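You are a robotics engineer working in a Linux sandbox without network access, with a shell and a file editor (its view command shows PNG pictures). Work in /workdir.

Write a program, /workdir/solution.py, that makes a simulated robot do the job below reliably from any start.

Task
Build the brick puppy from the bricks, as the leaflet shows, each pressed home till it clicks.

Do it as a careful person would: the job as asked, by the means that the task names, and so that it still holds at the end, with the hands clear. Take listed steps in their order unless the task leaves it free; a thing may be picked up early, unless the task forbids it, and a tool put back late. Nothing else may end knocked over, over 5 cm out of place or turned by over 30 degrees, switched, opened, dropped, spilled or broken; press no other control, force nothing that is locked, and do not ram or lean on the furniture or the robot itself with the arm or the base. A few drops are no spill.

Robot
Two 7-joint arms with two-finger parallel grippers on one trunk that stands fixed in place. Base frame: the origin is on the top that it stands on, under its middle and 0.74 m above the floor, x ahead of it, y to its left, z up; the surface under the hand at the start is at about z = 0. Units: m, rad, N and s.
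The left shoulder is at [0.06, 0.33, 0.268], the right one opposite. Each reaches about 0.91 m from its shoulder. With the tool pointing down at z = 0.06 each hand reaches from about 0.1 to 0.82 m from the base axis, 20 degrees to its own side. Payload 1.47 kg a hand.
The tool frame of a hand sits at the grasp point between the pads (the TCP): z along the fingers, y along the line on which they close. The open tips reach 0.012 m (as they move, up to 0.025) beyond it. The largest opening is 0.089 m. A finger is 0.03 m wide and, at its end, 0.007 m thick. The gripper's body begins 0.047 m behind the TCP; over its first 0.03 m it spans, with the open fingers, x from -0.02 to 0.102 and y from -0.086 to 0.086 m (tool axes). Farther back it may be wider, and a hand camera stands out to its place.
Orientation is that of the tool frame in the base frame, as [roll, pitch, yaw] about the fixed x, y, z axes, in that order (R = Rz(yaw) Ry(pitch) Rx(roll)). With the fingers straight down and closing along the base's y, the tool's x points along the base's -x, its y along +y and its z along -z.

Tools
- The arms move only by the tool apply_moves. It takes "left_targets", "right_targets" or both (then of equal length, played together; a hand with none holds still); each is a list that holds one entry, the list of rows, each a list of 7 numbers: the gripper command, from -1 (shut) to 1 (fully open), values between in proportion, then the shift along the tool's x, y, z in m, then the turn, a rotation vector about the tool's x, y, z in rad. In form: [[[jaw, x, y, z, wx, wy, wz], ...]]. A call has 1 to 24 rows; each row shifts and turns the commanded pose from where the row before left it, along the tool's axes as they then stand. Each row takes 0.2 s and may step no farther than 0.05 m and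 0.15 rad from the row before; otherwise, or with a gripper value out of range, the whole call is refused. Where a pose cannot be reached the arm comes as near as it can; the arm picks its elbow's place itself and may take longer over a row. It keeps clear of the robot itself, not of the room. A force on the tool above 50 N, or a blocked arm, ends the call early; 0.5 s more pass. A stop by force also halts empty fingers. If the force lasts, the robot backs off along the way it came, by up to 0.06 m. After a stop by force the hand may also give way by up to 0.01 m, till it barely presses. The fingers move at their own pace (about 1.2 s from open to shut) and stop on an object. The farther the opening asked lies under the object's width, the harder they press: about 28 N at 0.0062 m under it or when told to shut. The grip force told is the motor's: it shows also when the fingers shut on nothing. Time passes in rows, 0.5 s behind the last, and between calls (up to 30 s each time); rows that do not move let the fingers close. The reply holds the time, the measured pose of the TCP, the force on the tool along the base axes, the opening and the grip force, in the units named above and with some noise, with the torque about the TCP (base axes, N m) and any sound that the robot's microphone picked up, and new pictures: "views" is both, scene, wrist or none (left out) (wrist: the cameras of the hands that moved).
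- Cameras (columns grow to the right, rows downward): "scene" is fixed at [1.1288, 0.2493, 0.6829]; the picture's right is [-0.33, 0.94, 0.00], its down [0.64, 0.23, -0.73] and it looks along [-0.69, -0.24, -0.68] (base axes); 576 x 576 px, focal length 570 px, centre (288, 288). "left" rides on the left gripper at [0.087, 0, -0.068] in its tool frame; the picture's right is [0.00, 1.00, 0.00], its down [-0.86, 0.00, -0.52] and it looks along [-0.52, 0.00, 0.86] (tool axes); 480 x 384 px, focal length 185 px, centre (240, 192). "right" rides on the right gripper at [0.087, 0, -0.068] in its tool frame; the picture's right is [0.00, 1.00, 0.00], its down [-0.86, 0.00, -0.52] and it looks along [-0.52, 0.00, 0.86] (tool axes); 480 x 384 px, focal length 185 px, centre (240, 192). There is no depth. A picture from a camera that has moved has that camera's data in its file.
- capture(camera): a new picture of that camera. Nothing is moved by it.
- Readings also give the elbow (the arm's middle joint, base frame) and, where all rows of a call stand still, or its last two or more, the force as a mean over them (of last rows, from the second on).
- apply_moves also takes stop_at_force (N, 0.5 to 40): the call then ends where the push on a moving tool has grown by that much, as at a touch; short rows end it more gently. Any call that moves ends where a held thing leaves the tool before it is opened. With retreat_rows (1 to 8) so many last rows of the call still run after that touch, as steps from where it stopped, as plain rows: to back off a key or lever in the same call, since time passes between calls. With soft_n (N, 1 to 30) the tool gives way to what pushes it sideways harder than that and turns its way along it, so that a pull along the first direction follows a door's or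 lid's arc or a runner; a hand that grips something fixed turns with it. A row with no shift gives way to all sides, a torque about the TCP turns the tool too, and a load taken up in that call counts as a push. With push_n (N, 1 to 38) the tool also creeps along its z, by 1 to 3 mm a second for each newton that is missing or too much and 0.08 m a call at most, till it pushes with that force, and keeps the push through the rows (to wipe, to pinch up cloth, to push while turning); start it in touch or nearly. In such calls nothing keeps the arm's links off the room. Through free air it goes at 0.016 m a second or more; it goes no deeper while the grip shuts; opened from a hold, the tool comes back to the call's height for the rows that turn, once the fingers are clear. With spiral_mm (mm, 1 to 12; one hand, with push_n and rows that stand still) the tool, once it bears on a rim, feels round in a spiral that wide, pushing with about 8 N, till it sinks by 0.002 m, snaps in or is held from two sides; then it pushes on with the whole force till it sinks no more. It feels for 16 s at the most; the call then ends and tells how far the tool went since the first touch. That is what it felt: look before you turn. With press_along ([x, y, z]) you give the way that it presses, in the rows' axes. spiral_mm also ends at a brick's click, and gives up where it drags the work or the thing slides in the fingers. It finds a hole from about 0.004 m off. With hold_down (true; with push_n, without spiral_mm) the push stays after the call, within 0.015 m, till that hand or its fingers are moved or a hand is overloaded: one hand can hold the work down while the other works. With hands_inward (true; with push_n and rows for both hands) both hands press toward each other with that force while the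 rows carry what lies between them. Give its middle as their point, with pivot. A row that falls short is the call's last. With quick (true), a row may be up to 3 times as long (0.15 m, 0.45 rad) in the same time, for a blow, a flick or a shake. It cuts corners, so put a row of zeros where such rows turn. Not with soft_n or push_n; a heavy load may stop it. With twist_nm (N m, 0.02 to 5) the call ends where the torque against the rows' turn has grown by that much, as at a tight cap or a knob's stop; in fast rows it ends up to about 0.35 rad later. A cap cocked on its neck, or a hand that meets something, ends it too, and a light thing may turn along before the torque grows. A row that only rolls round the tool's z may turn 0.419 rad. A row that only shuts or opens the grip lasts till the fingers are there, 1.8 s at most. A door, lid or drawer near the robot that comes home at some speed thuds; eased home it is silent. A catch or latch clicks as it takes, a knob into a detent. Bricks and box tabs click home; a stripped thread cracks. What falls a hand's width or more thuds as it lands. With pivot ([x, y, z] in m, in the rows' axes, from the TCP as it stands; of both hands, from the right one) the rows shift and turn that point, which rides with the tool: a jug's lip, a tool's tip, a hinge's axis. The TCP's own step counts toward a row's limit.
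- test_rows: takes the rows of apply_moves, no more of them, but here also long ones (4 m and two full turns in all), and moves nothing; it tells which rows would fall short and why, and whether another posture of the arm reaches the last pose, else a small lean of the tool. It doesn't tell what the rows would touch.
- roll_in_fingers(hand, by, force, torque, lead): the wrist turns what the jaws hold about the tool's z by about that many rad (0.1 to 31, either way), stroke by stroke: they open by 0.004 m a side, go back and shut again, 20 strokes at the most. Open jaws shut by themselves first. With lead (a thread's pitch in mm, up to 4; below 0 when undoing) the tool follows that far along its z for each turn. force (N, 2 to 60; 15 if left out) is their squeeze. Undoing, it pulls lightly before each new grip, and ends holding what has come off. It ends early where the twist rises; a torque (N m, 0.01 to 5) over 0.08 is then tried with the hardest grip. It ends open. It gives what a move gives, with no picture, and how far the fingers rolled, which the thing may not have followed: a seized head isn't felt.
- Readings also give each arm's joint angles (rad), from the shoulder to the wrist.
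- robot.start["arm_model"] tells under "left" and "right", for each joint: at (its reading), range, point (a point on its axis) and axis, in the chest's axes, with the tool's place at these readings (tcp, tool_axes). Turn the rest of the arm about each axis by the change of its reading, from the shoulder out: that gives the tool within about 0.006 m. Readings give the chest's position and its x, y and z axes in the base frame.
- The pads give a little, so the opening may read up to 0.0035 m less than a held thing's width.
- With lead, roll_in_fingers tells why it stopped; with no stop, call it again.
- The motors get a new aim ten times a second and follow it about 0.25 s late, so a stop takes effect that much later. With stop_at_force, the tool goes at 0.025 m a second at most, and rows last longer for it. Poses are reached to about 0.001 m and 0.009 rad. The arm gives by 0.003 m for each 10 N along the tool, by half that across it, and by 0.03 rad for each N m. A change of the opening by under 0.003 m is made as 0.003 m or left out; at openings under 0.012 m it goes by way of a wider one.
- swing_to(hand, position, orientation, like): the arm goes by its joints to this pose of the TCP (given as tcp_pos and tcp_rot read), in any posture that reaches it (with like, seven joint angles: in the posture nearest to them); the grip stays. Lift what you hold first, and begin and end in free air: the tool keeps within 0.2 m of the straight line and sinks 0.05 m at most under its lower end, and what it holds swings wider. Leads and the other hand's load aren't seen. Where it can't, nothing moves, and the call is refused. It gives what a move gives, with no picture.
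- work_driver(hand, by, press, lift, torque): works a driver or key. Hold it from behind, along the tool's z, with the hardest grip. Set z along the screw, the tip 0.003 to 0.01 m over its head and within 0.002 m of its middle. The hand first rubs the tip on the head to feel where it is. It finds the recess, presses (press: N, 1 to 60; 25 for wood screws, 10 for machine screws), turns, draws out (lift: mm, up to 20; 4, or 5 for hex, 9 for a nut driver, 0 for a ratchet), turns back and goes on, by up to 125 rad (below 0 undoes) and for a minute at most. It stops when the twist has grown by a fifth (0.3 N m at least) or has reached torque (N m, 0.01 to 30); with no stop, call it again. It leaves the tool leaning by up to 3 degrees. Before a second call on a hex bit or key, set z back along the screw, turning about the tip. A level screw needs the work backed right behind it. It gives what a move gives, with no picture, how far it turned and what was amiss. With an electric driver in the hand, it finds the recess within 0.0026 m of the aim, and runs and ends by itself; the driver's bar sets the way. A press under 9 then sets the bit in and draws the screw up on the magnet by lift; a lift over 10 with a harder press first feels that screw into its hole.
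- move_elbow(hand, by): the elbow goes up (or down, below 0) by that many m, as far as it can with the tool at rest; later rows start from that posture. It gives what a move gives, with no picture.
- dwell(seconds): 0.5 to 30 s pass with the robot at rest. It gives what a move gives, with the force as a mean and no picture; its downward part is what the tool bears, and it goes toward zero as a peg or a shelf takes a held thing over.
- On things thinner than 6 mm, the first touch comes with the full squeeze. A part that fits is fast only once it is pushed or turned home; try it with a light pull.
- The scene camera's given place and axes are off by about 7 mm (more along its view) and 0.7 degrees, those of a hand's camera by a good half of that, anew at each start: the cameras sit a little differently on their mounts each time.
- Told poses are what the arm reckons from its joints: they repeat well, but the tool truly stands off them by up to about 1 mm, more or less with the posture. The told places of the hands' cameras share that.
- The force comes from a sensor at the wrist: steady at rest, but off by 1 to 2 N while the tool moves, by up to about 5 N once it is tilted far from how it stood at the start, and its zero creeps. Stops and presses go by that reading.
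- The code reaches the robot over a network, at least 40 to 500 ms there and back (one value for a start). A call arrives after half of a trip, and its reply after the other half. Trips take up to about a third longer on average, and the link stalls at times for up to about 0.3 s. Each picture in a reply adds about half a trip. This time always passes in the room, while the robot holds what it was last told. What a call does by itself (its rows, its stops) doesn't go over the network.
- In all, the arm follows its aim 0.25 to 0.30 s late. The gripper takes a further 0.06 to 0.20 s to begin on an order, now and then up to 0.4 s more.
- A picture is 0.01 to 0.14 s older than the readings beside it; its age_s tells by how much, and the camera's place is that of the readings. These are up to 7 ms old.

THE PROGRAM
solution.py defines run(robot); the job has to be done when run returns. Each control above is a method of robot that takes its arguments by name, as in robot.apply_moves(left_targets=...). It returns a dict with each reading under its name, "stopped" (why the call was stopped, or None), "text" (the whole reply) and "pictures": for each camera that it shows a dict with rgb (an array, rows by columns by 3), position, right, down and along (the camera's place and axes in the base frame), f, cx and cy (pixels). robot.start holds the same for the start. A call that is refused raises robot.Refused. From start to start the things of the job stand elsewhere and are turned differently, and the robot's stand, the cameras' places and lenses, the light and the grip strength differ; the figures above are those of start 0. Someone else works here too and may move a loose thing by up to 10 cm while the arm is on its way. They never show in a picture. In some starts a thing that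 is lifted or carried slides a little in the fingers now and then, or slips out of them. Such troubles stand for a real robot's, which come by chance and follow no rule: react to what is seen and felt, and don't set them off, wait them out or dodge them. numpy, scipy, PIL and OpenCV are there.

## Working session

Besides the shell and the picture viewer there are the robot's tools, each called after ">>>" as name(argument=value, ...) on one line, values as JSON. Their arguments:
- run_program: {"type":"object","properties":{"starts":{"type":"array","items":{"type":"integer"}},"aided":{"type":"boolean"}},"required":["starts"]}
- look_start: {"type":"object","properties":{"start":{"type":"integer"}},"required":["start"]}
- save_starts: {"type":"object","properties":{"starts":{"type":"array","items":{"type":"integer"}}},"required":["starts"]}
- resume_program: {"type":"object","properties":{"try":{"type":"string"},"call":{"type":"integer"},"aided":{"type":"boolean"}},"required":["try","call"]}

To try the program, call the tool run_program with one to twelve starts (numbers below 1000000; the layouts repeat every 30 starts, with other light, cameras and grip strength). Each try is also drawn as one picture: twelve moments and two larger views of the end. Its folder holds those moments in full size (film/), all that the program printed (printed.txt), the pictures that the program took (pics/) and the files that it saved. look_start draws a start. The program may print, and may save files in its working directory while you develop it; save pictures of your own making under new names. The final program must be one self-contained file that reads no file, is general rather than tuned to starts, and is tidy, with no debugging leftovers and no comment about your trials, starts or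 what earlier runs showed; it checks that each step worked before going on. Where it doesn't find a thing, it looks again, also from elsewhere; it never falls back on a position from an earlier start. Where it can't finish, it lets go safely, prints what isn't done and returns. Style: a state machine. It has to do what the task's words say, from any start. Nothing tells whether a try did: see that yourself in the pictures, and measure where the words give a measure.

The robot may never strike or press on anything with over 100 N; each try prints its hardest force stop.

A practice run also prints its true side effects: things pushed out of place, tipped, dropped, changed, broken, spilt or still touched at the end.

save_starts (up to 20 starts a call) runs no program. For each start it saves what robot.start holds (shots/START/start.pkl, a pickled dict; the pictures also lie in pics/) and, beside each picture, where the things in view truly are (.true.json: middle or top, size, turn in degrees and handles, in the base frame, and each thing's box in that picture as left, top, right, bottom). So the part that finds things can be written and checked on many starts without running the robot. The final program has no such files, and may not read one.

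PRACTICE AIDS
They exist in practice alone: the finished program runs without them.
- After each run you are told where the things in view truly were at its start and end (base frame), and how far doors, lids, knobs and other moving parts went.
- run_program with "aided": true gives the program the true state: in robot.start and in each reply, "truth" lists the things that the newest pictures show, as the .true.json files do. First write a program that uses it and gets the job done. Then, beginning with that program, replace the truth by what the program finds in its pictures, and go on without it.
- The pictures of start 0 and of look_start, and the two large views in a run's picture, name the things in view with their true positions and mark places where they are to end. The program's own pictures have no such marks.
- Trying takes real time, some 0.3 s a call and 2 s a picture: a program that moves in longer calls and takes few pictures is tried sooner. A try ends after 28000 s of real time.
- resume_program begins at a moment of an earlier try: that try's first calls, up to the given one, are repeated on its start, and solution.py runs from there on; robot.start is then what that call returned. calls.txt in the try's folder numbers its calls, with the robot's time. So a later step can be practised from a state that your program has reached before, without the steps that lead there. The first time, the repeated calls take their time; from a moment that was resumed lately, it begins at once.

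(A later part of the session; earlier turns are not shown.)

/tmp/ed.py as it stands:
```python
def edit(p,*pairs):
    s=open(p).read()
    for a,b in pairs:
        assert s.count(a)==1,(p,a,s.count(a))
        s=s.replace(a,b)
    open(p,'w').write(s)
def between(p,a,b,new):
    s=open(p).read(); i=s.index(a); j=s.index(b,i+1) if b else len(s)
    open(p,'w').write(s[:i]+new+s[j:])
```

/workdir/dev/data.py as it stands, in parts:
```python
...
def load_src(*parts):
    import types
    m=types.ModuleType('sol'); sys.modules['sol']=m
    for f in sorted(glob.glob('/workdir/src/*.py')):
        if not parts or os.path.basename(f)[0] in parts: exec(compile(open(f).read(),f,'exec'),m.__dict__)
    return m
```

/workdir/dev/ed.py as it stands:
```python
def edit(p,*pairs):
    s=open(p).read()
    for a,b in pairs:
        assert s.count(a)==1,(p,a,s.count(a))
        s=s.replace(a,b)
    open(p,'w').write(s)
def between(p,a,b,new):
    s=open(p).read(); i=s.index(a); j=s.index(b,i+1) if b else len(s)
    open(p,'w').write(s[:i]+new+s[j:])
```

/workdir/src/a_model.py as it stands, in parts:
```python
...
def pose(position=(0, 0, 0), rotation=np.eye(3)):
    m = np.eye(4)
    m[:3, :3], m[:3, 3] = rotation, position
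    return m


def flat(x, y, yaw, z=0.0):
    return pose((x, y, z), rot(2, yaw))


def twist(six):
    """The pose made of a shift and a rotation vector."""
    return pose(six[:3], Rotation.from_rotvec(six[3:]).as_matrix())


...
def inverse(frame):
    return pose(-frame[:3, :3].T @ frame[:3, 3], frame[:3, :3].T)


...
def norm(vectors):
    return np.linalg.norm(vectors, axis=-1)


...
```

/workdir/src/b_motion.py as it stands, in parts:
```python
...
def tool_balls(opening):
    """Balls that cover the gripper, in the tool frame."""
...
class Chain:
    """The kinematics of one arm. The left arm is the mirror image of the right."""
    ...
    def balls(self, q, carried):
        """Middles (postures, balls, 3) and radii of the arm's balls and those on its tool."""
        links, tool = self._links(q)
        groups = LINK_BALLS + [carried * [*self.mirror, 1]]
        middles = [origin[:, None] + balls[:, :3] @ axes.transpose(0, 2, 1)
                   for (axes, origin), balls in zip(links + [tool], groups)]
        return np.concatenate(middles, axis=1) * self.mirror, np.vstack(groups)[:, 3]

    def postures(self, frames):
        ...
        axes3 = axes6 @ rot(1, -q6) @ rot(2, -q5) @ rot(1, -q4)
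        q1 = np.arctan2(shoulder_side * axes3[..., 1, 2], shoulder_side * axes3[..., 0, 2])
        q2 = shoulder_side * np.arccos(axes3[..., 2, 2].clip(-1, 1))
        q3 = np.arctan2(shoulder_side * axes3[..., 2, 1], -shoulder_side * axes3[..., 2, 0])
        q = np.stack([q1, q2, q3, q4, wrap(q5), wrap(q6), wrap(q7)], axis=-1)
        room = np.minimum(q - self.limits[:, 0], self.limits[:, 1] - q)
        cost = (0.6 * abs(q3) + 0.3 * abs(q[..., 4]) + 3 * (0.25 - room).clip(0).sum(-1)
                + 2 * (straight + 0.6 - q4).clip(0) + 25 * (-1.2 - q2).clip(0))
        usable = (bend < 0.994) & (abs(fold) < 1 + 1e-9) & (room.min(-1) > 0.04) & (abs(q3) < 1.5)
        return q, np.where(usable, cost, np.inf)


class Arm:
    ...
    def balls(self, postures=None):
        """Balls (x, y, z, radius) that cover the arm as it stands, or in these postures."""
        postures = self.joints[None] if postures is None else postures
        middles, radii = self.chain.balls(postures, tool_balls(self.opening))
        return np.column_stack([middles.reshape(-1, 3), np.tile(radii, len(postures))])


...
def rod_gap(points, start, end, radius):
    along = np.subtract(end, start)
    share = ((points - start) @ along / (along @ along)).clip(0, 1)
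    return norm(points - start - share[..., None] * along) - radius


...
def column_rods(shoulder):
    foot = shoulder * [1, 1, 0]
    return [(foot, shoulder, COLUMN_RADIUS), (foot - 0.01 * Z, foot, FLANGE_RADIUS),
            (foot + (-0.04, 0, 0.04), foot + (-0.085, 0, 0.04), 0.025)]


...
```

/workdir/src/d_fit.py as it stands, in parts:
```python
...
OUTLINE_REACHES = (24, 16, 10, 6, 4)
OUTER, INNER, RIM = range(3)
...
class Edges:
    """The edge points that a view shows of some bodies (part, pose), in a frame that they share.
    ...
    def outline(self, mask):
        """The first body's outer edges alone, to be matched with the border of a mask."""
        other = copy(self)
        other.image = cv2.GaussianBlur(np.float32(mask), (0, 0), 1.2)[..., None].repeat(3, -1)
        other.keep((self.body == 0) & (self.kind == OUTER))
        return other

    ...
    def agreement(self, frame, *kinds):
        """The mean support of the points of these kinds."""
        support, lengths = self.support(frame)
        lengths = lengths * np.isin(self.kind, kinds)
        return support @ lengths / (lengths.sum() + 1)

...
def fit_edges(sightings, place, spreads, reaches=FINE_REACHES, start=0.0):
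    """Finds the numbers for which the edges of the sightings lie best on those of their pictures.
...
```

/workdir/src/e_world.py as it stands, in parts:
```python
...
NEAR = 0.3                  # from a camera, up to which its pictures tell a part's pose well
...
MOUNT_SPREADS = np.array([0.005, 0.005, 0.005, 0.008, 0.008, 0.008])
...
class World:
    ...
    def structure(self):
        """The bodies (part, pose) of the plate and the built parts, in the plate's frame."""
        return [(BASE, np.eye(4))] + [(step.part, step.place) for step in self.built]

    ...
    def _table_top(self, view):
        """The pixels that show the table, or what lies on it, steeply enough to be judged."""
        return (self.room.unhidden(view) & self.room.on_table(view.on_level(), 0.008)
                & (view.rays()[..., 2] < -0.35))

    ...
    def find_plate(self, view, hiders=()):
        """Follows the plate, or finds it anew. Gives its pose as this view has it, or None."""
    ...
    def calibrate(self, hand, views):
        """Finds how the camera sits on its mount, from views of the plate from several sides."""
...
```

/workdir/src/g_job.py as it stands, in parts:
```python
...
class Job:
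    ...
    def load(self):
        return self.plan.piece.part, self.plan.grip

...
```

```bash
cd /workdir/dev; cat > q4.py <<'E'
from data import *
import glob
S=load_src(); np.set_printoptions(precision=3,suppress=True,linewidth=170)
rows=[]
for d in sorted(glob.glob('/workdir/runs/01[5-8]*')+glob.glob('/workdir/runs/02[4-9]*')+glob.glob('/workdir/runs/0[3-9]*')):
    if not os.path.exists(d+'/log.pkl'): continue
    L=pickle.load(open(d+'/log.pkl','rb')); last=L[0][2]
    if 'arm_model' not in last: continue
    ch={h:S.Chain(h,last['arm_model'][h]['range']) for h in('left','right')}
    for name,kw,r in L[1:]:
        if name=='note': continue
        if name=='swing_to':
            h=kw['hand']; q=np.array(kw['like'])
            m,rad=ch[h].balls(q[None],S.tool_balls(last[h+'_grip_width'])); m=m[0]
            g=np.min([S.rod_gap(m,*x) for x in S.column_rods(ch[h].shoulder)],0)-rad
            own=np.min([S.norm(m-m[i])-rad[i] for i in range(S.INNER_BALLS)],0)-rad
            A=S.ARM_BALLS
            rows.append((isinstance(r,str),q[3],1000*g[A:A+4].min(),1000*g[A+4:A+6].min(),1000*g[A+6:].min(),1000*g[A-3:A].min(),1000*own[A:].min(),q[1],q[5],kw['position'][2],d[-8:],np.array(last[h+'_joint angles'])[3]))
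        if isinstance(r,dict) and 'left_grip_width' in r: last=r
print(ch['left'].limits.T)
print(len(rows))
rows.sort(key=lambda r:-r[1])
seen=set()
for r in rows:
    if r[1]>2.88 or r[0]:
        k=(r[0],round(r[1],2),round(r[2]/3))
        if k in seen: continue
        seen.add(k)
        print('REF' if r[0] else 'ok ','q4 %.2f wrist %.0f fl %.0f hand %.0f fore %.0f own %.0f q2 %.2f q6 %.2f z %.2f %s from %.2f'%r[1:])
E
OMP_NUM_THREADS=1 timeout 500 python q4.py | head -120
```

```text
[[-3.054 -2.025 -3.054 -0.052 -3.054 -1.658 -3.054]
 [ 3.054  2.059  3.054  3.159  3.054  3.107  3.054]]
8858
ok  q4 3.12 wrist 44 fl 101 hand 54 fore 61 own 40 q2 -0.99 q6 1.02 z 0.11 _start42 from 2.62
ok  q4 3.12 wrist 34 fl 80 hand 61 fore 61 own 47 q2 -1.31 q6 1.33 z 0.13 _start76 from 3.00
ok  q4 3.12 wrist 47 fl 107 hand 92 fore 61 own 41 q2 -0.90 q6 0.93 z 0.10 _start82 from 3.08
ok  q4 3.12 wrist 40 fl 98 hand 32 fore 62 own 45 q2 -1.04 q6 1.07 z 0.11 _start80 from 2.93
ok  q4 3.12 wrist 35 fl 81 hand 49 fore 62 own 48 q2 -1.30 q6 1.32 z 0.13 _start79 from 2.90
ok  q4 3.11 wrist 48 fl 109 hand 57 fore 62 own 43 q2 -0.89 q6 0.92 z 0.10 start113 from 2.77
ok  q4 3.11 wrist 33 fl 103 hand 83 fore 62 own 50 q2 -0.98 q6 1.01 z 0.10 start110 from 3.12
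REF q4 3.11 wrist 29 fl 73 hand 40 fore 63 own 52 q2 -1.46 q6 1.49 z 0.13 _start79 from 3.03
ok  q4 3.11 wrist 36 fl 84 hand 59 fore 63 own 37 q2 -1.28 q6 1.31 z 0.13 _start78 from 3.12
ok  q4 3.11 wrist 50 fl 111 hand 83 fore 64 own 44 q2 -0.88 q6 0.91 z 0.10 start109 from 2.70
ok  q4 3.10 wrist 50 fl 112 hand 87 fore 64 own 45 q2 -0.87 q6 0.91 z 0.10 start113 from 3.12
ok  q4 3.10 wrist 36 fl 107 hand 36 fore 64 own 52 q2 -0.96 q6 0.99 z 0.10 start111 from 3.06
ok  q4 3.10 wrist 28 fl 92 hand 35 fore 64 own 14 q2 -1.22 q6 1.25 z 0.11 start100 from 3.04
ok  q4 3.10 wrist 32 fl 78 hand 58 fore 65 own 23 q2 -1.42 q6 1.45 z 0.13 _start76 from 2.90
ok  q4 3.10 wrist 53 fl 69 hand 33 fore 66 own 21 q2 -1.45 q6 1.50 z 0.16 _start96 from 2.57
ok  q4 3.09 wrist 53 fl 110 hand 75 fore 67 own 48 q2 -0.92 q6 0.97 z 0.11 _start79 from 2.67
REF q4 3.09 wrist 27 fl 60 hand 35 fore 67 own 59 q2 -1.81 q6 1.85 z 0.13 _start76 from 2.66
ok  q4 3.09 wrist 56 fl 75 hand 43 fore 68 own 50 q2 -1.40 q6 1.45 z 0.16 start100 from 2.93
ok  q4 3.08 wrist 56 fl 100 hand 64 fore 69 own 51 q2 -1.09 q6 1.15 z 0.13 _start77 from 2.72
REF q4 3.08 wrist 30 fl 66 hand 28 fore 69 own 63 q2 -1.77 q6 1.81 z 0.13 _start76 from 2.84
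ok  q4 3.08 wrist 41 fl 122 hand 97 fore 70 own 60 q2 -0.78 q6 0.83 z 0.08 _start51 from 2.73
ok  q4 3.08 wrist 38 fl 110 hand 43 fore 70 own 62 q2 -1.00 q6 1.05 z 0.10 start111 from 3.10
REF q4 3.08 wrist 27 fl 79 hand 61 fore 70 own 65 q2 -1.67 q6 1.71 z 0.11 _start80 from 2.93
ok  q4 3.08 wrist 31 fl 67 hand 49 fore 70 own 9 q2 -1.76 q6 1.80 z 0.13 _start77 from 2.84
ok  q4 3.08 wrist 49 fl 95 hand 71 fore 71 own 48 q2 -1.19 q6 1.25 z 0.14 _start82 from 3.11
ok  q4 3.08 wrist 59 fl 104 hand 40 fore 71 own 53 q2 -1.06 q6 1.13 z 0.13 _start78 from 2.82
ok  q4 3.07 wrist 59 fl 104 hand 40 fore 71 own 44 q2 -1.06 q6 1.13 z 0.13 _start76 from 2.65
REF q4 3.07 wrist 26 fl 89 hand 65 fore 71 own 68 q2 -1.59 q6 1.63 z 0.10 start111 from 2.99
ok  q4 3.07 wrist 45 fl 81 hand 56 fore 71 own 60 q2 -1.40 q6 1.46 z 0.15 _start79 from 3.07
REF q4 3.07 wrist 32 fl 69 hand 37 fore 71 own 65 q2 -1.74 q6 1.79 z 0.13 _start79 from 3.00
ok  q4 3.07 wrist 34 fl 72 hand 36 fore 73 own 10 q2 -1.72 q6 1.78 z 0.13 _start77 from 2.83
ok  q4 3.06 wrist 61 fl 125 hand 97 fore 73 own 56 q2 -0.78 q6 0.85 z 0.10 start111 from 2.98
ok  q4 3.06 wrist 41 fl 112 hand 84 fore 73 own 66 q2 -1.02 q6 1.08 z 0.11 start109 from 3.06
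REF q4 3.06 wrist 29 fl 92 hand 73 fore 73 own 70 q2 -1.57 q6 1.61 z 0.10 start113 from 2.80
REF q4 3.06 wrist 38 fl 110 hand 82 fore 73 own 68 q2 -1.05 q6 1.11 z 0.10 start109 from 3.05
ok  q4 3.06 wrist 55 fl 107 hand 32 fore 73 own 53 q2 -1.05 q6 1.13 z 0.13 _start76 from 3.12
ok  q4 3.06 wrist 62 fl 133 hand 108 fore 74 own 57 q2 -0.66 q6 0.73 z 0.08 start111 from 2.72
ok  q4 3.06 wrist 48 fl 121 hand 94 fore 74 own 45 q2 -0.87 q6 0.94 z 0.10 _start79 from 2.68
ok  q4 3.06 wrist 40 fl 112 hand 86 fore 75 own 69 q2 -1.04 q6 1.10 z 0.10 start112 from 2.92
REF q4 3.06 wrist 41 fl 113 hand 88 fore 75 own 70 q2 -1.03 q6 1.10 z 0.10 start111 from 3.06
ok  q4 3.06 wrist 57 fl 127 hand 60 fore 75 own 54 q2 -0.78 q6 0.86 z 0.10 start110 from 2.97
ok  q4 3.05 wrist 64 fl 112 hand 84 fore 75 own 59 q2 -1.00 q6 1.09 z 0.13 _start82 from 2.91
ok  q4 3.05 wrist 50 fl 123 hand 96 fore 76 own 46 q2 -0.86 q6 0.94 z 0.10 start109 from 2.79
ok  q4 3.05 wrist 44 fl 116 hand 87 fore 76 own 69 q2 -0.99 q6 1.06 z 0.11 start109 from 3.04
ok  q4 3.05 wrist 47 fl 78 hand 46 fore 76 own 15 q2 -1.50 q6 1.58 z 0.16 _start77 from 3.09
ok  q4 3.05 wrist 60 fl 126 hand 104 fore 76 own 62 q2 -0.81 q6 0.89 z 0.11 start109 from 3.05
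ok  q4 3.05 wrist 65 fl 112 hand 63 fore 76 own 60 q2 -1.00 q6 1.09 z 0.13 _start76 from 2.79
REF q4 3.05 wrist 41 fl 114 hand 94 fore 76 own 71 q2 -1.03 q6 1.09 z 0.10 start111 from 2.73
ok  q4 3.05 wrist 43 fl 116 hand 82 fore 77 own 72 q2 -1.02 q6 1.09 z 0.10 start106 from 2.93
ok  q4 3.05 wrist 58 fl 122 hand 86 fore 77 own 50 q2 -0.79 q6 0.98 z 0.11 _start79 from 3.07
ok  q4 3.04 wrist 67 fl 87 hand 32 fore 78 own 12 q2 -1.34 q6 1.43 z 0.17 _start80 from 2.46
ok  q4 3.04 wrist 50 fl 121 hand 93 fore 78 own 70 q2 -0.92 q6 1.01 z 0.11 start109 from 3.03
REF q4 3.04 wrist 61 fl 135 hand 99 fore 78 own 49 q2 -1.76 q6 0.79 z 0.37 _start75 from 2.75
REF q4 3.04 wrist 45 fl 111 hand 81 fore 78 own 75 q2 -1.11 q6 1.19 z 0.11 start111 from 3.03
ok  q4 3.04 wrist 68 fl 98 hand 54 fore 78 own 60 q2 -1.21 q6 1.31 z 0.16 start100 from 3.10
ok  q4 3.04 wrist 45 fl 118 hand 93 fore 78 own 75 q2 -1.00 q6 1.08 z 0.10 _start98 from 2.46
ok  q4 3.04 wrist 57 fl 127 hand 102 fore 80 own 71 q2 -0.86 q6 0.96 z 0.11 start109 from 3.02
ok  q4 3.03 wrist 70 fl 134 hand 76 fore 80 own 65 q2 -0.73 q6 0.84 z 0.10 start104 from 2.69
ok  q4 3.03 wrist 52 fl 105 hand 69 fore 80 own 74 q2 -1.22 q6 1.30 z 0.14 _start79 from 3.06
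ok  q4 3.03 wrist 53 fl 105 hand 83 fore 81 own 74 q2 -1.22 q6 1.30 z 0.14 _start79 from 3.06
ok  q4 3.03 wrist 59 fl 88 hand 40 fore 81 own 68 q2 -1.39 q6 1.48 z 0.17 _start78 from 3.09
REF q4 3.03 wrist 44 fl 99 hand 78 fore 81 own 80 q2 -1.40 q6 1.48 z 0.12 start111 from 3.01
ok  q4 3.03 wrist 71 fl 84 hand 39 fore 81 own 38 q2 -1.38 q6 1.49 z 0.18 _start82 from 2.91
ok  q4 3.03 wrist 65 fl 120 hand 45 fore 81 own 66 q2 -0.96 q6 1.07 z 0.13 _start78 from 3.10
ok  q4 3.03 wrist 49 fl 109 hand 78 fore 82 own 81 q2 -1.20 q6 1.29 z 0.12 start111 from 3.01
ok  q4 3.03 wrist 63 fl 132 hand 113 fore 82 own 72 q2 -0.79 q6 0.91 z 0.11 start109 from 3.02
ok  q4 3.02 wrist 41 fl 68 hand 164 fore 82 own 35 q2 0.56 q6 -1.39 z 0.11 _start80 from 2.62
ok  q4 3.02 wrist 73 fl 140 hand 76 fore 83 own 68 q2 -0.69 q6 0.81 z 0.10 start112 from 2.58
ok  q4 3.02 wrist 52 fl 116 hand 42 fore 83 own 80 q2 -1.09 q6 1.19 z 0.12 start109 from 2.98
REF q4 3.02 wrist 43 fl 101 hand 71 fore 83 own 82 q2 -1.49 q6 1.58 z 0.12 start113 from 2.98
ok  q4 3.02 wrist 56 fl 109 hand 75 fore 83 own 77 q2 -1.19 q6 1.28 z 0.15 _start79 from 3.04
ok  q4 3.02 wrist 74 fl 140 hand 121 fore 83 own 69 q2 -0.69 q6 0.81 z 0.10 _start76 from 3.00
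ok  q4 3.02 wrist 53 fl 124 hand 104 fore 84 own 80 q2 -0.97 q6 1.08 z 0.11 start105 from 2.98
ok  q4 3.02 wrist 66 fl 95 hand 51 fore 84 own 36 q2 -1.31 q6 1.43 z 0.17 _start77 from 3.06
ok  q4 3.02 wrist 69 fl 138 hand 116 fore 84 own 73 q2 -0.73 q6 0.85 z 0.11 start109 from 3.01
ok  q4 3.01 wrist 75 fl 102 hand 53 fore 84 own 60 q2 -1.21 q6 1.34 z 0.17 _start79 from 2.55
ok  q4 3.01 wrist 73 fl 122 hand 61 fore 85 own 64 q2 -0.76 q6 1.10 z 0.10 _start82 from 2.31
ok  q4 3.01 wrist 42 fl 88 hand 168 fore 85 own 34 q2 0.19 q6 -1.12 z 0.16 _start78 from 2.62
ok  q4 3.01 wrist 53 fl 106 hand 79 fore 85 own 86 q2 -1.30 q6 1.40 z 0.13 start111 from 2.99
ok  q4 3.01 wrist 77 fl 144 hand 119 fore 85 own 72 q2 -0.67 q6 0.80 z 0.10 _start76 from 3.02
REF q4 3.01 wrist 47 fl 104 hand 75 fore 85 own 85 q2 -1.44 q6 1.54 z 0.12 start113 from 2.98
REF q4 3.01 wrist 53 fl 106 hand 79 fore 85 own 87 q2 -1.31 q6 1.41 z 0.13 start111 from 2.95
REF q4 3.01 wrist 45 fl 111 hand 85 fore 86 own 86 q2 -1.43 q6 1.50 z 0.10 _start79 from 3.04
ok  q4 3.01 wrist 68 fl 98 hand 60 fore 86 own 78 q2 -1.31 q6 1.43 z 0.17 _start78 from 3.12
REF q4 3.00 wrist 45 fl 112 hand 40 fore 87 own 87 q2 -1.43 q6 1.50 z 0.10 _start82 from 3.00
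ok  q4 3.00 wrist 77 fl 97 hand 44 fore 87 own 58 q2 -1.07 q6 1.43 z 0.15 _start96 from 3.04
ok  q4 3.00 wrist 71 fl 133 hand 95 fore 87 own 63 q2 -0.71 q6 0.99 z 0.11 start111 from 3.04
ok  q4 3.00 wrist 68 fl 125 hand 72 fore 87 own 89 q2 -0.65 q6 1.10 z 0.10 _start79 from 2.49
REF q4 3.00 wrist 47 fl 114 hand 89 fore 88 own 88 q2 -1.42 q6 1.49 z 0.10 _start51 from 2.70
ok  q4 3.00 wrist 80 fl 133 hand 111 fore 88 own 75 q2 -0.86 q6 1.00 z 0.13 _start77 from 2.85
ok  q4 3.00 wrist 62 fl 117 hand 95 fore 88 own 83 q2 -1.14 q6 1.25 z 0.15 _start82 from 2.99
ok  q4 3.00 wrist 76 fl 110 hand 45 fore 88 own 69 q2 -0.73 q6 1.30 z 0.11 _start35 from 2.73
ok  q4 2.99 wrist 71 fl 124 hand 208 fore 89 own 74 q2 -0.24 q6 -0.74 z 0.24 _start82 from 2.49
ok  q4 2.99 wrist 81 fl 148 hand 110 fore 89 own 76 q2 -0.65 q6 0.80 z 0.10 start102 from 2.77
ok  q4 2.99 wrist 79 fl 109 hand 43 fore 89 own 63 q2 -0.73 q6 1.32 z 0.11 start109 from 3.08
ok  q4 2.99 wrist 67 fl 132 hand 113 fore 89 own 83 q2 -0.91 q6 1.03 z 0.13 _start76 from 2.98
ok  q4 2.99 wrist 68 fl 108 hand 34 fore 89 own 63 q2 -0.59 q6 1.36 z 0.11 _start80 from 2.79
REF q4 2.99 wrist 49 fl 116 hand 104 fore 89 own 90 q2 -1.40 q6 1.48 z 0.10 _start76 from 2.98
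ok  q4 2.99 wrist 61 fl 130 hand 108 fore 90 own 88 q2 -0.98 q6 1.12 z 0.12 start111 from 2.93
ok  q4 2.99 wrist 63 fl 114 hand 80 fore 90 own 93 q2 -1.21 q6 1.34 z 0.13 start111 from 2.97
ok  q4 2.99 wrist 83 fl 137 hand 85 fore 90 own 78 q2 -0.84 q6 0.99 z 0.13 _start78 from 3.11
ok  q4 2.99 wrist 58 fl 121 hand 91 fore 91 own 89 q2 -1.18 q6 1.28 z 0.13 _start76 from 2.98
ok  q4 2.98 wrist 83 fl 112 hand 52 fore 91 own 68 q2 -0.71 q6 1.32 z 0.11 _start35 from 2.88
ok  q4 2.98 wrist 64 fl 120 hand 41 fore 91 own 77 q2 -1.14 q6 1.27 z 0.14 start109 from 2.77
ok  q4 2.98 wrist 82 fl 153 hand 87 fore 92 own 82 q2 -0.61 q6 0.78 z 0.10 start109 from 3.12
ok  q4 2.98 wrist 77 fl 113 hand 29 fore 93 own 43 q2 -0.52 q6 1.30 z 0.11 _start80 from 2.92
REF q4 2.98 wrist 64 fl 84 hand 34 fore 93 own 77 q2 -1.67 q6 1.81 z 0.17 _start78 from 3.03
ok  q4 2.98 wrist 57 fl 111 hand 88 fore 93 own 92 q2 -1.42 q6 1.54 z 0.13 start113 from 2.93
ok  q4 2.98 wrist 86 fl 154 hand 137 fore 93 own 81 q2 -0.63 q6 0.79 z 0.10 _start77 from 2.83
ok  q4 2.98 wrist 67 fl 136 hand 116 fore 93 own 91 q2 -0.90 q6 1.05 z 0.12 start105 from 2.94
ok  q4 2.98 wrist 72 fl 149 hand 78 fore 93 own 63 q2 -0.70 q6 0.85 z 0.10 start114 from 2.53
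ok  q4 2.97 wrist 85 fl 110 hand 46 fore 93 own 60 q2 -0.91 q6 1.37 z 0.14 start109 from 2.88
ok  q4 2.97 wrist 69 fl 132 hand 113 fore 93 own 90 q2 -0.99 q6 1.12 z 0.14 _start76 from 2.96
ok  q4 2.97 wrist 86 fl 156 hand 110 fore 93 own 82 q2 -0.59 q6 0.75 z 0.10 _start99 from 2.94
ok  q4 2.97 wrist 76 fl 110 hand 71 fore 93 own 86 q2 -1.23 q6 1.39 z 0.18 _start76 from 2.84
ok  q4 2.97 wrist 72 fl 151 hand 80 fore 94 own 92 q2 -0.68 q6 0.83 z 0.10 start109 from 2.79
ok  q4 2.97 wrist 80 fl 153 hand 83 fore 94 own 89 q2 -0.66 q6 0.82 z 0.11 _start82 from 2.60
```

```bash
cd /workdir/dev; cat > q5.py <<'E'
from data import *
import glob
S=load_src(); np.set_printoptions(precision=3,suppress=True,linewidth=170)
rows=[]
for d in sorted(glob.glob('/workdir/runs/01[5-8]*')+glob.glob('/workdir/runs/02[4-9]*')+glob.glob('/workdir/runs/0[3-9]*')):
    if not os.path.exists(d+'/log.pkl'): continue
    L=pickle.load(open(d+'/log.pkl','rb')); last=L[0][2]
    if 'arm_model' not in last: continue
    ch={h:S.Chain(h,last['arm_model'][h]['range']) for h in('left','right')}
    for name,kw,r in L[1:]:
        if name=='note': continue
        if name=='swing_to':
            h=kw['hand']; q=np.array(kw['like'])
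            rows.append((isinstance(r,str),h,q,np.array(last[h+'_joint angles']),last[h+'_grip_width'],d[-8:],r if isinstance(r,str) else np.array(r[h+'_joint angles'])))
        if isinstance(r,dict) and 'left_grip_width' in r: last=r
pickle.dump(rows,open('swings.pkl','wb'))
import collections
print(collections.Counter(r[6][:150] for r in rows if r[0]).most_common(5))
seen=[]
for r in rows:
    if r[0] and not any(abs(r[2]-s).max()<.2 for s in seen):
        seen.append(r[2]); print(r[5],r[1][0],r[2].round(2),'from',r[3].round(2))
print('deviation of accepted:')
for r in rows:
    if not r[0] and abs(r[6]-r[2]).max()>0.12 and r[2][3]>2.9: print(r[5],r[1][0],r[2].round(2),'got',r[6].round(2))
E
OMP_NUM_THREADS=1 timeout 500 python q5.py | head -90
```

```text
[('it found no way there; nothing moved', 180)]
_start51 l [ 0.98 -1.42  1.05  3.    1.04  1.49  0.44] from [ 0.48 -1.06  0.68  2.7   0.68  1.46  0.31]
_start51 l [ 0.98 -1.42  1.05  3.    1.04  1.49 -1.13] from [ 0.94 -1.38  0.63  2.76  0.62  1.69 -1.08]
_start51 l [ 0.98 -1.42  1.05  3.    1.04  1.49 -2.7 ] from [ 0.94 -1.38  0.63  2.76  0.62  1.69 -1.08]
_start51 l [ 0.98 -1.42  1.05  3.    1.04  1.49  2.01] from [ 1.28 -1.45  1.    2.88  0.9   1.65 -1.03]
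_start35 r [ 1.28 -0.09 -0.6   2.53 -0.3   1.29 -0.07] from [ 1.35 -0.44 -0.9   2.82 -0.24  1.34 -2.83]
_start43 l [ 0.73  0.83  0.07  0.92 -0.25  1.44  2.76] from [ 0.32  1.25  0.14  0.88 -0.01  0.17 -0.18]
_start74 r [-0.06 -0.04 -0.02  2.8  -0.19 -0.24  0.12] from [ 0.1  -0.33 -0.04  2.8  -0.    0.68 -0.71]
_start74 r [ 0.19  0.45 -0.03  2.05 -0.54  1.66  2.78] from [ 0.07  0.23  0.08  2.19 -0.27  1.28 -0.27]
_start74 l [ 0.68  1.03  0.8   1.28  0.    0.04 -0.76] from [1.06 0.91 0.1  1.25 0.22 0.58 2.53]
_start75 r [-0.45  0.05 -0.1   2.4  -0.68  0.41  0.11] from [-0.36 -0.21 -0.29  2.79 -1.08 -0.58  0.55]
_start75 r [-0.79  0.2   0.21  2.21  0.11  0.55 -1.06] from [-0.92  0.1   0.4   2.87 -0.56 -0.82  0.08]
_start75 r [-0.22  1.05 -0.17  0.92  0.2   2.14  0.04] from [-0.45  0.96  0.06  1.07  0.31  2.05 -2.74]
_start75 r [-0.58  0.56 -0.13  1.77  0.12  1.73  0.01] from [-0.16  0.62 -0.27  1.68 -0.24  1.78  2.74]
_start75 r [-0.36 -1.76 -0.39  3.04 -0.18  0.79  2.95] from [-0.28 -1.06 -0.28  2.75 -0.35  1.    2.83]
_start75 r [-1.03 -0.03 -0.07  2.57 -1.11 -0.31  1.08] from [-0.66 -0.55 -0.16  2.67 -0.74  0.34  1.96]
_start76 r [-2.08 -1.42  1.05  3.    1.04  1.49 -1.48] from [-1.17 -1.    0.64  2.93  0.63  1.17 -1.4 ]
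_start76 r [-2.1  -1.4   1.05  2.99  1.04  1.48  0.  ] from [-1.4  -0.97  0.44  2.98  0.44  1.09 -1.32]
_start76 r [-1.76 -1.57  1.04  3.07  1.04  1.61  0.07] from [-1.31 -1.1   0.5   3.04  0.5   1.18  1.27]
_start76 r [-1.69 -1.32  0.77  3.05  0.77  1.38 -0.27] from [-1.31 -1.1   0.5   3.04  0.5   1.18  1.27]
_start76 r [-2.1  -1.4   1.06  2.99  1.04  1.47  1.57] from [-1.54 -1.    0.44  3.    0.44  1.1  -0.41]
_start76 r [-1.61 -1.81  0.78  3.09  0.78  1.85 -1.81] from [-1.45 -1.37  0.34  2.66  0.34  1.85 -1.68]
_start76 r [ 1.54 -1.77  0.79  3.08  0.8   1.81  0.79] from [ 1.02 -1.28  0.58  2.84  0.61  1.57  1.11]
_start77 r [ 1.57 -1.46  0.57  3.11  0.57  1.48  0.58] from [ 1.95 -0.91  0.06  3.02  0.06  1.03  2.52]
_start77 r [-0.17 -1.74  0.81  3.07  0.82  1.79 -1.15] from [-0.21 -1.52  0.48  2.83  0.5   1.79 -1.09]
_start78 l [-0.1  -1.67  0.63  2.98  0.64  1.81  0.42] from [ 0.28 -1.38  0.3   3.03  0.31  1.47 -0.04]
_start78 r [ 0.12 -1.46  0.57  3.11  0.57  1.49 -1.07] from [-0.01 -1.27  0.29  2.63  0.29  1.77 -1.07]
_start79 l [ 0.04 -0.12  0.62  2.57  0.19  1.3  -0.04] from [ 0.06 -0.45  0.88  2.84  0.19  1.31  2.78]
_start79 l [ 1.07  0.43 -0.02  2.07 -0.46  1.68  2.83] from [ 0.63  0.43  0.01  1.88 -0.08  1.43 -0.1 ]
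_start79 l [ 1.24  0.62 -0.66  1.76  0.07  1.98  2.8 ] from [ 0.64  0.43  0.    1.89 -0.08  1.42 -0.11]
_start79 l [ 1.08 -1.43  1.05  3.01  1.04  1.5   2.22] from [ 1.05 -1.44  0.88  2.94  0.87  1.57  2.23]
_start79 l [ 1.09 -1.43  1.05  3.01  1.04  1.5  -0.91] from [ 1.46 -1.21  0.51  3.04  0.5   1.29 -1.19]
_start79 l [ 1.1  -1.76  0.8   3.08  0.81  1.81 -0.76] from [ 1.44 -1.4   0.39  3.08  0.39  1.45 -1.23]
_start79 l [ 1.09 -1.43  1.05  3.01  1.04  1.5   0.66] from [ 1.58 -1.23  0.56  3.03  0.56  1.31  1.2 ]
_start79 l [ 1.19 -1.74  0.8   3.07  0.81  1.79 -1.14] from [ 1.56 -1.25  0.53  3.    0.52  1.35  1.2 ]
_start79 l [ 1.09 -1.43  1.05  3.01  1.04  1.5  -2.48] from [ 1.54 -1.18  0.5   3.03  0.5   1.26 -2.23]
_start79 l [ 1.44 -1.46  0.57  3.11  0.57  1.49 -0.77] from [ 1.81 -0.93  0.01  3.03  0.01  1.05 -1.98]
_start79 l [-0.66  0.63  0.34  1.82  0.85  1.35 -2.39] from [-0.42  0.34  0.13  2.05  0.36  1.25  0.36]
_start79 l [ 0.18  0.86 -0.01  1.46 -0.56  1.82  2.69] from [ 0.23  0.67 -0.    1.4  -0.3   1.6  -0.48]
_start79 l [-0.38  0.38 -0.36  1.8   0.87  1.88 -2.48] from [ 0.26  0.7  -0.02  1.48 -0.34  1.48 -0.39]
_start79 l [ 0.57  0.79 -0.08  1.61 -0.86  1.52  2.49] from [-0.1   0.46 -0.04  1.71 -0.08  1.56 -0.11]
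_start79 l [-0.83  0.53  0.24  1.79  0.74  1.6  -2.44] from [-0.14  0.26 -0.04  2.15 -0.02  1.18 -0.06]
_start79 l [-0.25  0.21  0.15  2.59  0.17 -0.34  0.95] from [-0.44  0.15  0.47  2.33  0.61  0.4   1.84]
_start80 l [ 0.66 -0.13 -0.09  2.92 -0.26 -0.78  0.08] from [ 0.87  0.04 -0.03  2.51 -0.33  0.2  -0.28]
_start80 r [-1.98 -0.69  1.17  2.74  0.42  1.5   2.63] from [-1.38 -0.54  0.52  2.79  0.2   1.41  1.37]
_start80 r [-1.93 -1.67  0.94  3.08  0.95  1.71 -2.95] from [-1.58 -1.08  0.66  2.93  0.52  1.54 -0.73]
_start80 r [-1.66 -1.67  0.94  3.08  0.95  1.71 -1.12] from [-1.68 -1.48  0.56  2.87  0.56  1.7  -1.03]
_start80 r [-0.63  0.43  0.37  2.13  0.36  1.62 -2.75] from [-0.13  0.21  0.27  2.24  0.32  1.2   0.48]
_start80 r [ 1.49  0.56 -0.31  1.78 -0.83  1.47  2.35] from [ 1.11  0.55 -0.05  1.72 -0.24  1.42 -0.37]
_start80 l [ 0.7   0.58 -0.1   1.84  0.59  1.76 -2.78] from [0.52 0.37 0.14 2.03 0.36 1.24 0.44]
_start80 l [ 0.38  0.46 -0.03  2.1   0.9   1.29 -2.59] from [0.   0.28 0.22 2.03 0.4  1.31 1.  ]
_start80 r [ 1.19  1.05  0.03  1.11 -0.39  2.05  2.82] from [ 0.98  0.66  0.03  1.44 -0.3   1.58 -0.5 ]
_start80 r [ 0.7   0.77 -0.04  1.52  0.63  1.83 -2.65] from [0.83 0.66 0.04 1.55 0.   1.54 0.09]
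_start82 r [-1.76 -1.43  1.05  3.01  1.04  1.5  -0.83] from [-0.96 -1.03  0.68  2.89  0.66  1.24  0.21]
_start82 r [-1.77 -1.43  1.05  3.    1.04  1.5   2.3 ] from [-1.04 -1.12  0.48  3.    0.48  1.23  0.52]
start100 r [ 1.2   0.21 -0.07  2.74  0.43 -0.52 -0.1 ] from [ 1.08 -0.15 -0.02  2.62  0.09 -0.02  0.14]
_start96 l [ 0.22 -0.7   1.13  2.77  0.42  1.51  2.63] from [ 0.55 -1.03 -0.01  2.82 -0.01  1.36  0.66]
_start98 r [-0.51 -1.    0.72  3.04  0.68  1.08 -1.8 ] from [-0.1  -0.58  0.46  2.73  0.43  0.98 -1.96]
start105 r [ 1.67 -1.04  0.71  3.06  0.69  1.11  1.73] from [ 0.98 -0.69  0.37  2.85  0.34  0.97  1.79]
start109 l [ 1.44 -1.05  0.71  3.06  0.69  1.11  2.52] from [ 1.39 -1.14  0.63  2.98  0.59  1.27  2.52]
start109 l [ 1.44 -1.05  0.71  3.06  0.69  1.11 -0.62] from [ 1.37 -1.17  0.52  2.86  0.48  1.42 -0.62]
start109 l [ 1.45 -1.05  0.71  3.06  0.69  1.11  0.97] from [ 2.09 -0.66  0.07  3.01  0.06  0.8   2.34]
start109 l [ 1.45 -1.05  0.71  3.06  0.69  1.11 -2.17] from [ 1.87 -0.75  0.    3.05  0.    0.84 -2.06]
start111 l [ 1.35 -1.03  0.72  3.05  0.69  1.09  0.58] from [ 0.71 -0.82  0.47  2.73  0.45  1.21  0.39]
start111 l [ 1.34 -1.03  0.72  3.06  0.69  1.1   2.31] from [ 1.47 -0.97  0.47  3.1   0.46  1.    2.69]
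start111 l [ 0.81 -1.57  1.04  3.07  1.04  1.61 -1.98] from [ 1.32 -1.11  0.48  3.04  0.49  1.18 -2.29]
start111 l [ 1.12 -1.29  0.71  3.05  0.71  1.35 -2.16] from [ 1.26 -1.18  0.56  3.05  0.56  1.24 -2.19]
start111 l [ 1.34 -1.03  0.72  3.06  0.69  1.1  -2.4 ] from [ 1.21 -1.23  0.62  3.06  0.62  1.29 -2.12]
start111 l [ 1.42 -1.31  0.82  3.01  0.69  1.41  0.09] from [ 1.68 -1.02  0.61  2.95  0.35  1.2  -0.23]
start113 r [ 1.21 -1.04  0.72  3.06  0.69  1.1   2.85] from [ 0.6  -0.87  0.49  2.66  0.46  1.33  1.37]
start113 r [ 0.75 -1.57  1.04  3.06  1.04  1.61 -1.36] from [ 1.01 -1.11  0.53  2.8   0.5   1.42  2.55]
start113 r [ 0.79 -1.49  0.95  3.02  0.95  1.58 -0.71] from [ 0.87 -1.38  0.85  2.98  0.84  1.51 -0.03]
start113 r [ 0.83 -1.44  0.91  3.01  0.91  1.54 -0.47] from [ 0.87 -1.38  0.85  2.98  0.84  1.51 -0.03]
deviation of accepted:
_start82 r [ 0.72 -0.08  0.26  2.92  0.26 -0.7  -0.06] got [ 0.89 -0.08  0.1   2.92  0.26 -0.7  -0.08]
```

```bash
cd /workdir/dev; cat > q6.py <<'E'
import pickle,numpy as np
import matplotlib
E
python - <<'E'
import pickle,numpy as np,cv2
rows=pickle.load(open('swings.pkl','rb'))
im=np.full((600,1400,3),255,np.uint8)
for k,(ix,lo,hi) in enumerate(((2,-1.5,1.5),(1,-2,1))):
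  for ref in (0,1):
    for r in rows:
        if r[0]==ref and r[2][3]>2.6:
            cv2.circle(im,(k*700+int((r[2][ix]-lo)/(hi-lo)*690),int((3.15-r[2][3])*1000)),4 if ref else 2,(0,0,255) if ref else (0,140,0),-1 if not ref else 1)
  for v in np.arange(lo,hi+.01,.5): cv2.putText(im,'%.1f'%v,(k*700+int((v-lo)/(hi-lo)*690),590),0,.45,(0,0,0))
for v in np.arange(2.6,3.15,.1): cv2.putText(im,'%.1f'%v,(0,int((3.15-v)*1000)),0,.45,(0,0,0))
cv2.imwrite('/workdir/v/q34.png',im)
E
```

```text
(no output)
```

View /workdir/v/q34.png

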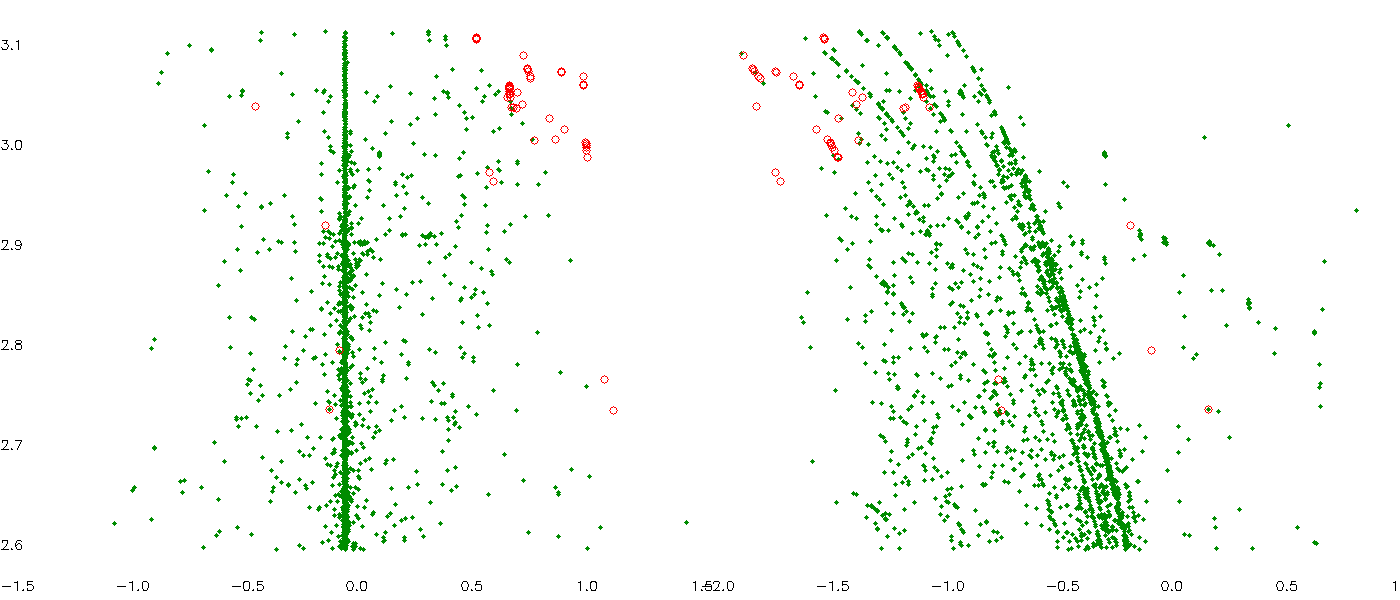

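```bash
cd /workdir; cp -r src /tmp/src_bak4; python - <<'E'
import sys; sys.path.insert(0,'dev')
from ed import *
edit('src/b_motion.py',("""        usable = (bend < 0.994) & (abs(fold) < 1 + 1e-9) & (room.min(-1) > 0.04) & (abs(q3) < 1.5)
        return q, np.where(usable, cost, np.inf)""","""        usable = (bend < 0.994) & (abs(fold) < 1 + 1e-9) & (room.min(-1) > 0.04) & (abs(q3) < 1.5)
        clear_of_column = q4 + 0.3 * q3 < 3.21
        return q, np.where(usable & clear_of_column, cost, np.inf)"""))
E
grep -n "SAW calibrate\|STATE CALIBRATE\|SETBACK" runs/024_start107/notes.txt | head -30; cat dev/t_cal.py | head -60; cat dev/data.py
```

```text
37:STATE CALIBRATE 0 white 2x2 brick cpu 31 
47:SAW calibrate (True, 4, array([1.7, 3.6, 4. ]))
61:SETBACK the white 2x2 brick was not gripped squarely
280:SETBACK the brown 2x3 brick slid in the fingers, or its place was not seen
742:STATE CALIBRATE 10 brown 2x4 brick cpu 122 
743:SAW calibrate (False, 0, False)
744:SETBACK the base plate was not seen clearly
746:STATE CALIBRATE 10 brown 2x4 brick cpu 123 
751:SAW calibrate (False, 1, False)
752:SETBACK the base plate was not seen clearly
754:STATE CALIBRATE 10 brown 2x4 brick cpu 125 
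755:SAW calibrate (False, 0, False)
756:SETBACK the base plate was not seen clearly
758:STATE CALIBRATE 10 brown 2x4 brick cpu 127 
759:SAW calibrate (False, 0, False)
760:SETBACK the base plate was not seen clearly
762:STATE CALIBRATE 10 brown 2x4 brick cpu 128 
765:SAW calibrate (False, 1, False)
766:SETBACK the base plate was not seen clearly
768:STATE CALIBRATE 10 brown 2x4 brick cpu 130 
773:SAW calibrate (False, 1, False)
774:SETBACK the base plate was not seen clearly
776:STATE CALIBRATE 10 brown 2x4 brick cpu 132 
781:SAW calibrate (False, 1, False)
782:SETBACK the base plate was not seen clearly
784:STATE CALIBRATE 10 brown 2x4 brick cpu 133 
785:SAW calibrate (False, 0, False)
786:SETBACK the base plate was not seen clearly
788:STATE CALIBRATE 10 brown 2x4 brick cpu 135 
791:SAW calibrate (False, 1, False)
import sys; sys.path.insert(0,'/workdir/dev')
from frames import *; from draw import *
import time
S=load_src('a','b','c','d')
def plate_of(f):
    P=[t[1] for t in things(S,f) if t[0] is S.BASE]
    if not P: return None
    P[0][2,3]=0; return P[0]
def bodies_of(f,P):
    "built parts and the plate pose turned to match them"
    T=things(S,f)
    if f.n:
        best=max(S.BASE.alike(P),key=lambda Q:sum(any(p is s.part and np.linalg.norm((Q@s.place)[:3,3]-fr[:3,3])<.005 for p,fr,t in T) for s in S.LEAFLET_STEPS[:f.n]))
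    else: best=P
    return best,[(S.BASE,np.eye(4))]+[(s.part,s.place) for s in S.LEAFLET_STEPS[:f.n]]
def calibrate(fs):
    V=[view_of(S,f) for f in fs]; P,B=bodies_of(fs[0],plate_of(fs[0]))
    E=[S.Edges(v,P,B,v.clear) for v in V]
    def place(x): return [v.told@S.inverse(S.twist(x[:6]))@S.inverse(v.told)@P@S.flat(*x[6:9])@S.flat(*x[9+3*i:12+3*i]) for i,v in enumerate(V)]
    sp=[.004]*3+[.008]*3+[.005,.005,.03]+[.0004,.0004,.002]*len(V)
    x=S.fit_edges([e.outline(cv2.morphologyEx(np.uint8(v.green),cv2.MORPH_CLOSE,S.disc(5))) for e,v in zip(E,V)],place,sp,(24,16,10,6,4))
    x0=x.copy()
    x=S.fit_edges(E,place,sp,start=x); print('   ',((x0-x)[:9]*1000).round(1))
    return x,V,E,place(x)
if __name__=='__main__':
  trims={}
  for run in ('015_start32','015_start33','015_start34','015_start51','011_start32','011_start33'):
    F=frames_of(run)
    for cam in ('left','right'):
        fs=[f for f in F if f.state=='CALIBRATE' and f.cam==cam][:4]
        if not fs: continue
        t=time.time(); x,V,E,PP=calibrate(fs); trims[run,cam]=S.twist(x[:6])
        R=[]
        for e,p in zip(E,PP):
            tg,n,w=e.match(p,1.5); r=((e.pixels(p)-tg)*n).sum(1); R.append([np.median(abs(r[~(e.kind==2)])),np.median(abs(r[(e.kind==2)]))])
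        print(run,cam,fs[0].n,'trim',(x[:6]*1000).round(2),'plate',(x[6:9]*1000).round(1),'views',(x[9:]*1000).round(1),'res',np.mean(R,0).round(2),'%.1fs'%(time.time()-t))
        if run=='015_start33' and cam=='left': sheet([overlay(v,[(e.pixels(p),(0,0,255))],(80,0,400,250),k=3) for v,e,p in zip(V,E,PP)],2)
  pickle.dump(trims,open('/workdir/dev/trims.pkl','wb'))
"""Loading of saved starts and recorded runs."""
import pickle, glob, json, os, re, sys
import numpy as np, cv2
np.set_printoptions(precision=4, suppress=True, linewidth=170)
NAMES = {'green base plate':'BASE','white two-by-two brick':'WHITE','orange two-by-two brick':'ORANGE','brown two-by-three brick':'BROWN3','brown two-by-two brick':'BROWN2',
 'white two-by-two sloped brick':'TAIL','red two-by-two building plate':'COLLAR','brown two-by-four brick':'BROWN4','black two-by-four brick':'BLACK4','beige two-by-two sloped brick':'SNOUT','brown two-by-two building tile':'TILE'}
def shot(i): return pickle.load(open(f'/workdir/shots/{i}/start.pkl','rb'))
def layout(i):
    "true things of a layout"
    th={}
    for n in (i%30,i%30+30):
        for c in ['scene','left','right']:
            f=f'/workdir/shots/{n}/pics/000_{c}.true.json'
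            if os.path.exists(f):
                for t in json.load(open(f))['things']:
                    if all(np.linalg.norm(np.subtract(t['centre'],k[1]))>0.01 for k in th): th[(t['name'],tuple(t['centre']))]=t
    return list(th.values())
class Pic(dict):
    def __missing__(s,k):
        if k!='rgb': raise KeyError(k)
        return cv2.imread(s['file'])[...,::-1].copy()
def load_log(run):
    "list of (name, kwargs, reply) with the pictures put back"
    d=run if os.path.isdir(run) else glob.glob(f'/workdir/runs/{run}*')[0]
    log=pickle.load(open(d+'/log.pkl','rb'))
    files={c:sorted(glob.glob(f'{d}/pics/*_{c}.png'),key=lambda f:int(os.path.basename(f).split('_')[0])) for c in ('scene','left','right')}
    for name,kw,r in log:
        if isinstance(r,dict):
            for c,p in list(r['pictures'].items()):
                r['pictures'][c]=Pic(p,file=files[c].pop(0))
    return log
def load_src(*parts):
    import types
    m=types.ModuleType('sol'); sys.modules['sol']=m
    for f in sorted(glob.glob('/workdir/src/*.py')):
        if not parts or os.path.basename(f)[0] in parts: exec(compile(open(f).read(),f,'exec'),m.__dict__)
    return m
```

```bash
cd /workdir; python - <<'E'
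import sys; sys.path.insert(0,'dev')
from ed import *
between('src/e_world.py','    def calibrate(self, hand, views):','    # Loose pieces','''    def calibrate(self, hand, views, piece=None):
        """Finds how the camera sits on its mount, from views of the plate, or a piece, from several sides."""
        if len(views) < 2:
            return False
        frame = pose(piece.pose[:3, 3]) if piece else self.plate
        bodies = [(piece.part, inverse(frame) @ piece.pose)] if piece else self.structure()
        sightings = [Edges(view, frame, bodies, self._table_top(view)) for view in views]

        def place(x):
            return [view.told @ inverse(view.told @ twist(x[:6])) @ frame @ flat(*x[6:9] + own)
                    for view, own in zip(views, x[9:].reshape(-1, 3))]

        spreads = np.r_[MOUNT_SPREADS, 0.01, 0.01, 0.05, np.tile((0.0004, 0.0004, 0.002), len(views))]
        outlines = [edges.outline(edges.view.foreign > 0 if piece else edges.view.green) for edges in sightings]
        numbers = fit_edges(outlines, place, spreads, OUTLINE_REACHES[2:] if piece else OUTLINE_REACHES)
        numbers = fit_edges(sightings, place, spreads, start=numbers)
        kind, least = (OUTER, 0.35) if piece else (RIM, 0.15)
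        if min(edges.agreement(seen, kind) for edges, seen in zip(sightings, place(numbers))) < least:
            self.find_plate(views[-1])
            return False
        self.trims[hand] = twist(numbers[:6])
        if not piece:
            self.plate, self.plate_doubt = frame @ flat(*numbers[6:9]), NEAR
        return True

''')
E
sed -n '/def calibrate/,/def scan/p' src/e_world.py | tail -12; cat dev/frames.py; cat dev/ed.py
```

```text
        kind, least = (OUTER, 0.35) if piece else (RIM, 0.15)
        if min(edges.agreement(seen, kind) for edges, seen in zip(sightings, place(numbers))) < least:
            self.find_plate(views[-1])
            return False
        self.trims[hand] = twist(numbers[:6])
        if not piece:
            self.plate, self.plate_doubt = frame @ flat(*numbers[6:9]), NEAR
        return True

    # Loose pieces

    def scan(self, view):
"""All wrist pictures of a recorded run, with the job's state and the truth."""
from data import *
from types import SimpleNamespace as NS
def frames_of(run):
    log=load_log(run); start=log[0][2]; last=start; state=('START',0); out=[]; call=0
    for name,kw,r in log:
        if name=='note':
            if kw.startswith('STATE'): state=(kw.split()[1],int(kw.split()[2]))
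            continue
        if name!='start': call+=1
        if not isinstance(r,dict): continue
        if 'left_tcp_pos' in r: last=r
        for cam,p in r['pictures'].items():
            if cam=='scene': continue
            out.append(NS(run=run,cam=cam,pic=p,truth=r.get('truth'),reading=last,state=state[0],n=state[1],call=call,start=start,file=p['file']))
    return out
class FakeRobot:
    def __init__(s,start): s.start=start
def arms_of(S,fr):
    arms=[S.Arm(FakeRobot(fr.start),h) for h in ('left','right')]
    for a in arms: a._read(fr.reading)
    return arms
def view_of(S,fr,trim=np.eye(4)):
    v=S.View(fr.pic,fr.cam,trim,S.robot_balls(arms_of(S,fr),.009 if np.allclose(trim,np.eye(4)) else .002)); v.rgb=fr.pic['rgb']; v.fr=fr
    return v
def things(S,fr):
    out=[]
    for t in fr.truth or []:
        if t['name'] in NAMES:
            part=getattr(S,NAMES[t['name']]); c=t['centre']
            out.append((part,S.flat(c[0],c[1],np.radians(t['yaw']),c[2]-part.full_height/2),t))
    return out
def edit(p,*pairs):
    s=open(p).read()
    for a,b in pairs:
        assert s.count(a)==1,(p,a,s.count(a))
        s=s.replace(a,b)
    open(p,'w').write(s)
def between(p,a,b,new):
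    s=open(p).read(); i=s.index(a); j=s.index(b,i+1) if b else len(s)
    open(p,'w').write(s[:i]+new+s[j:])
```

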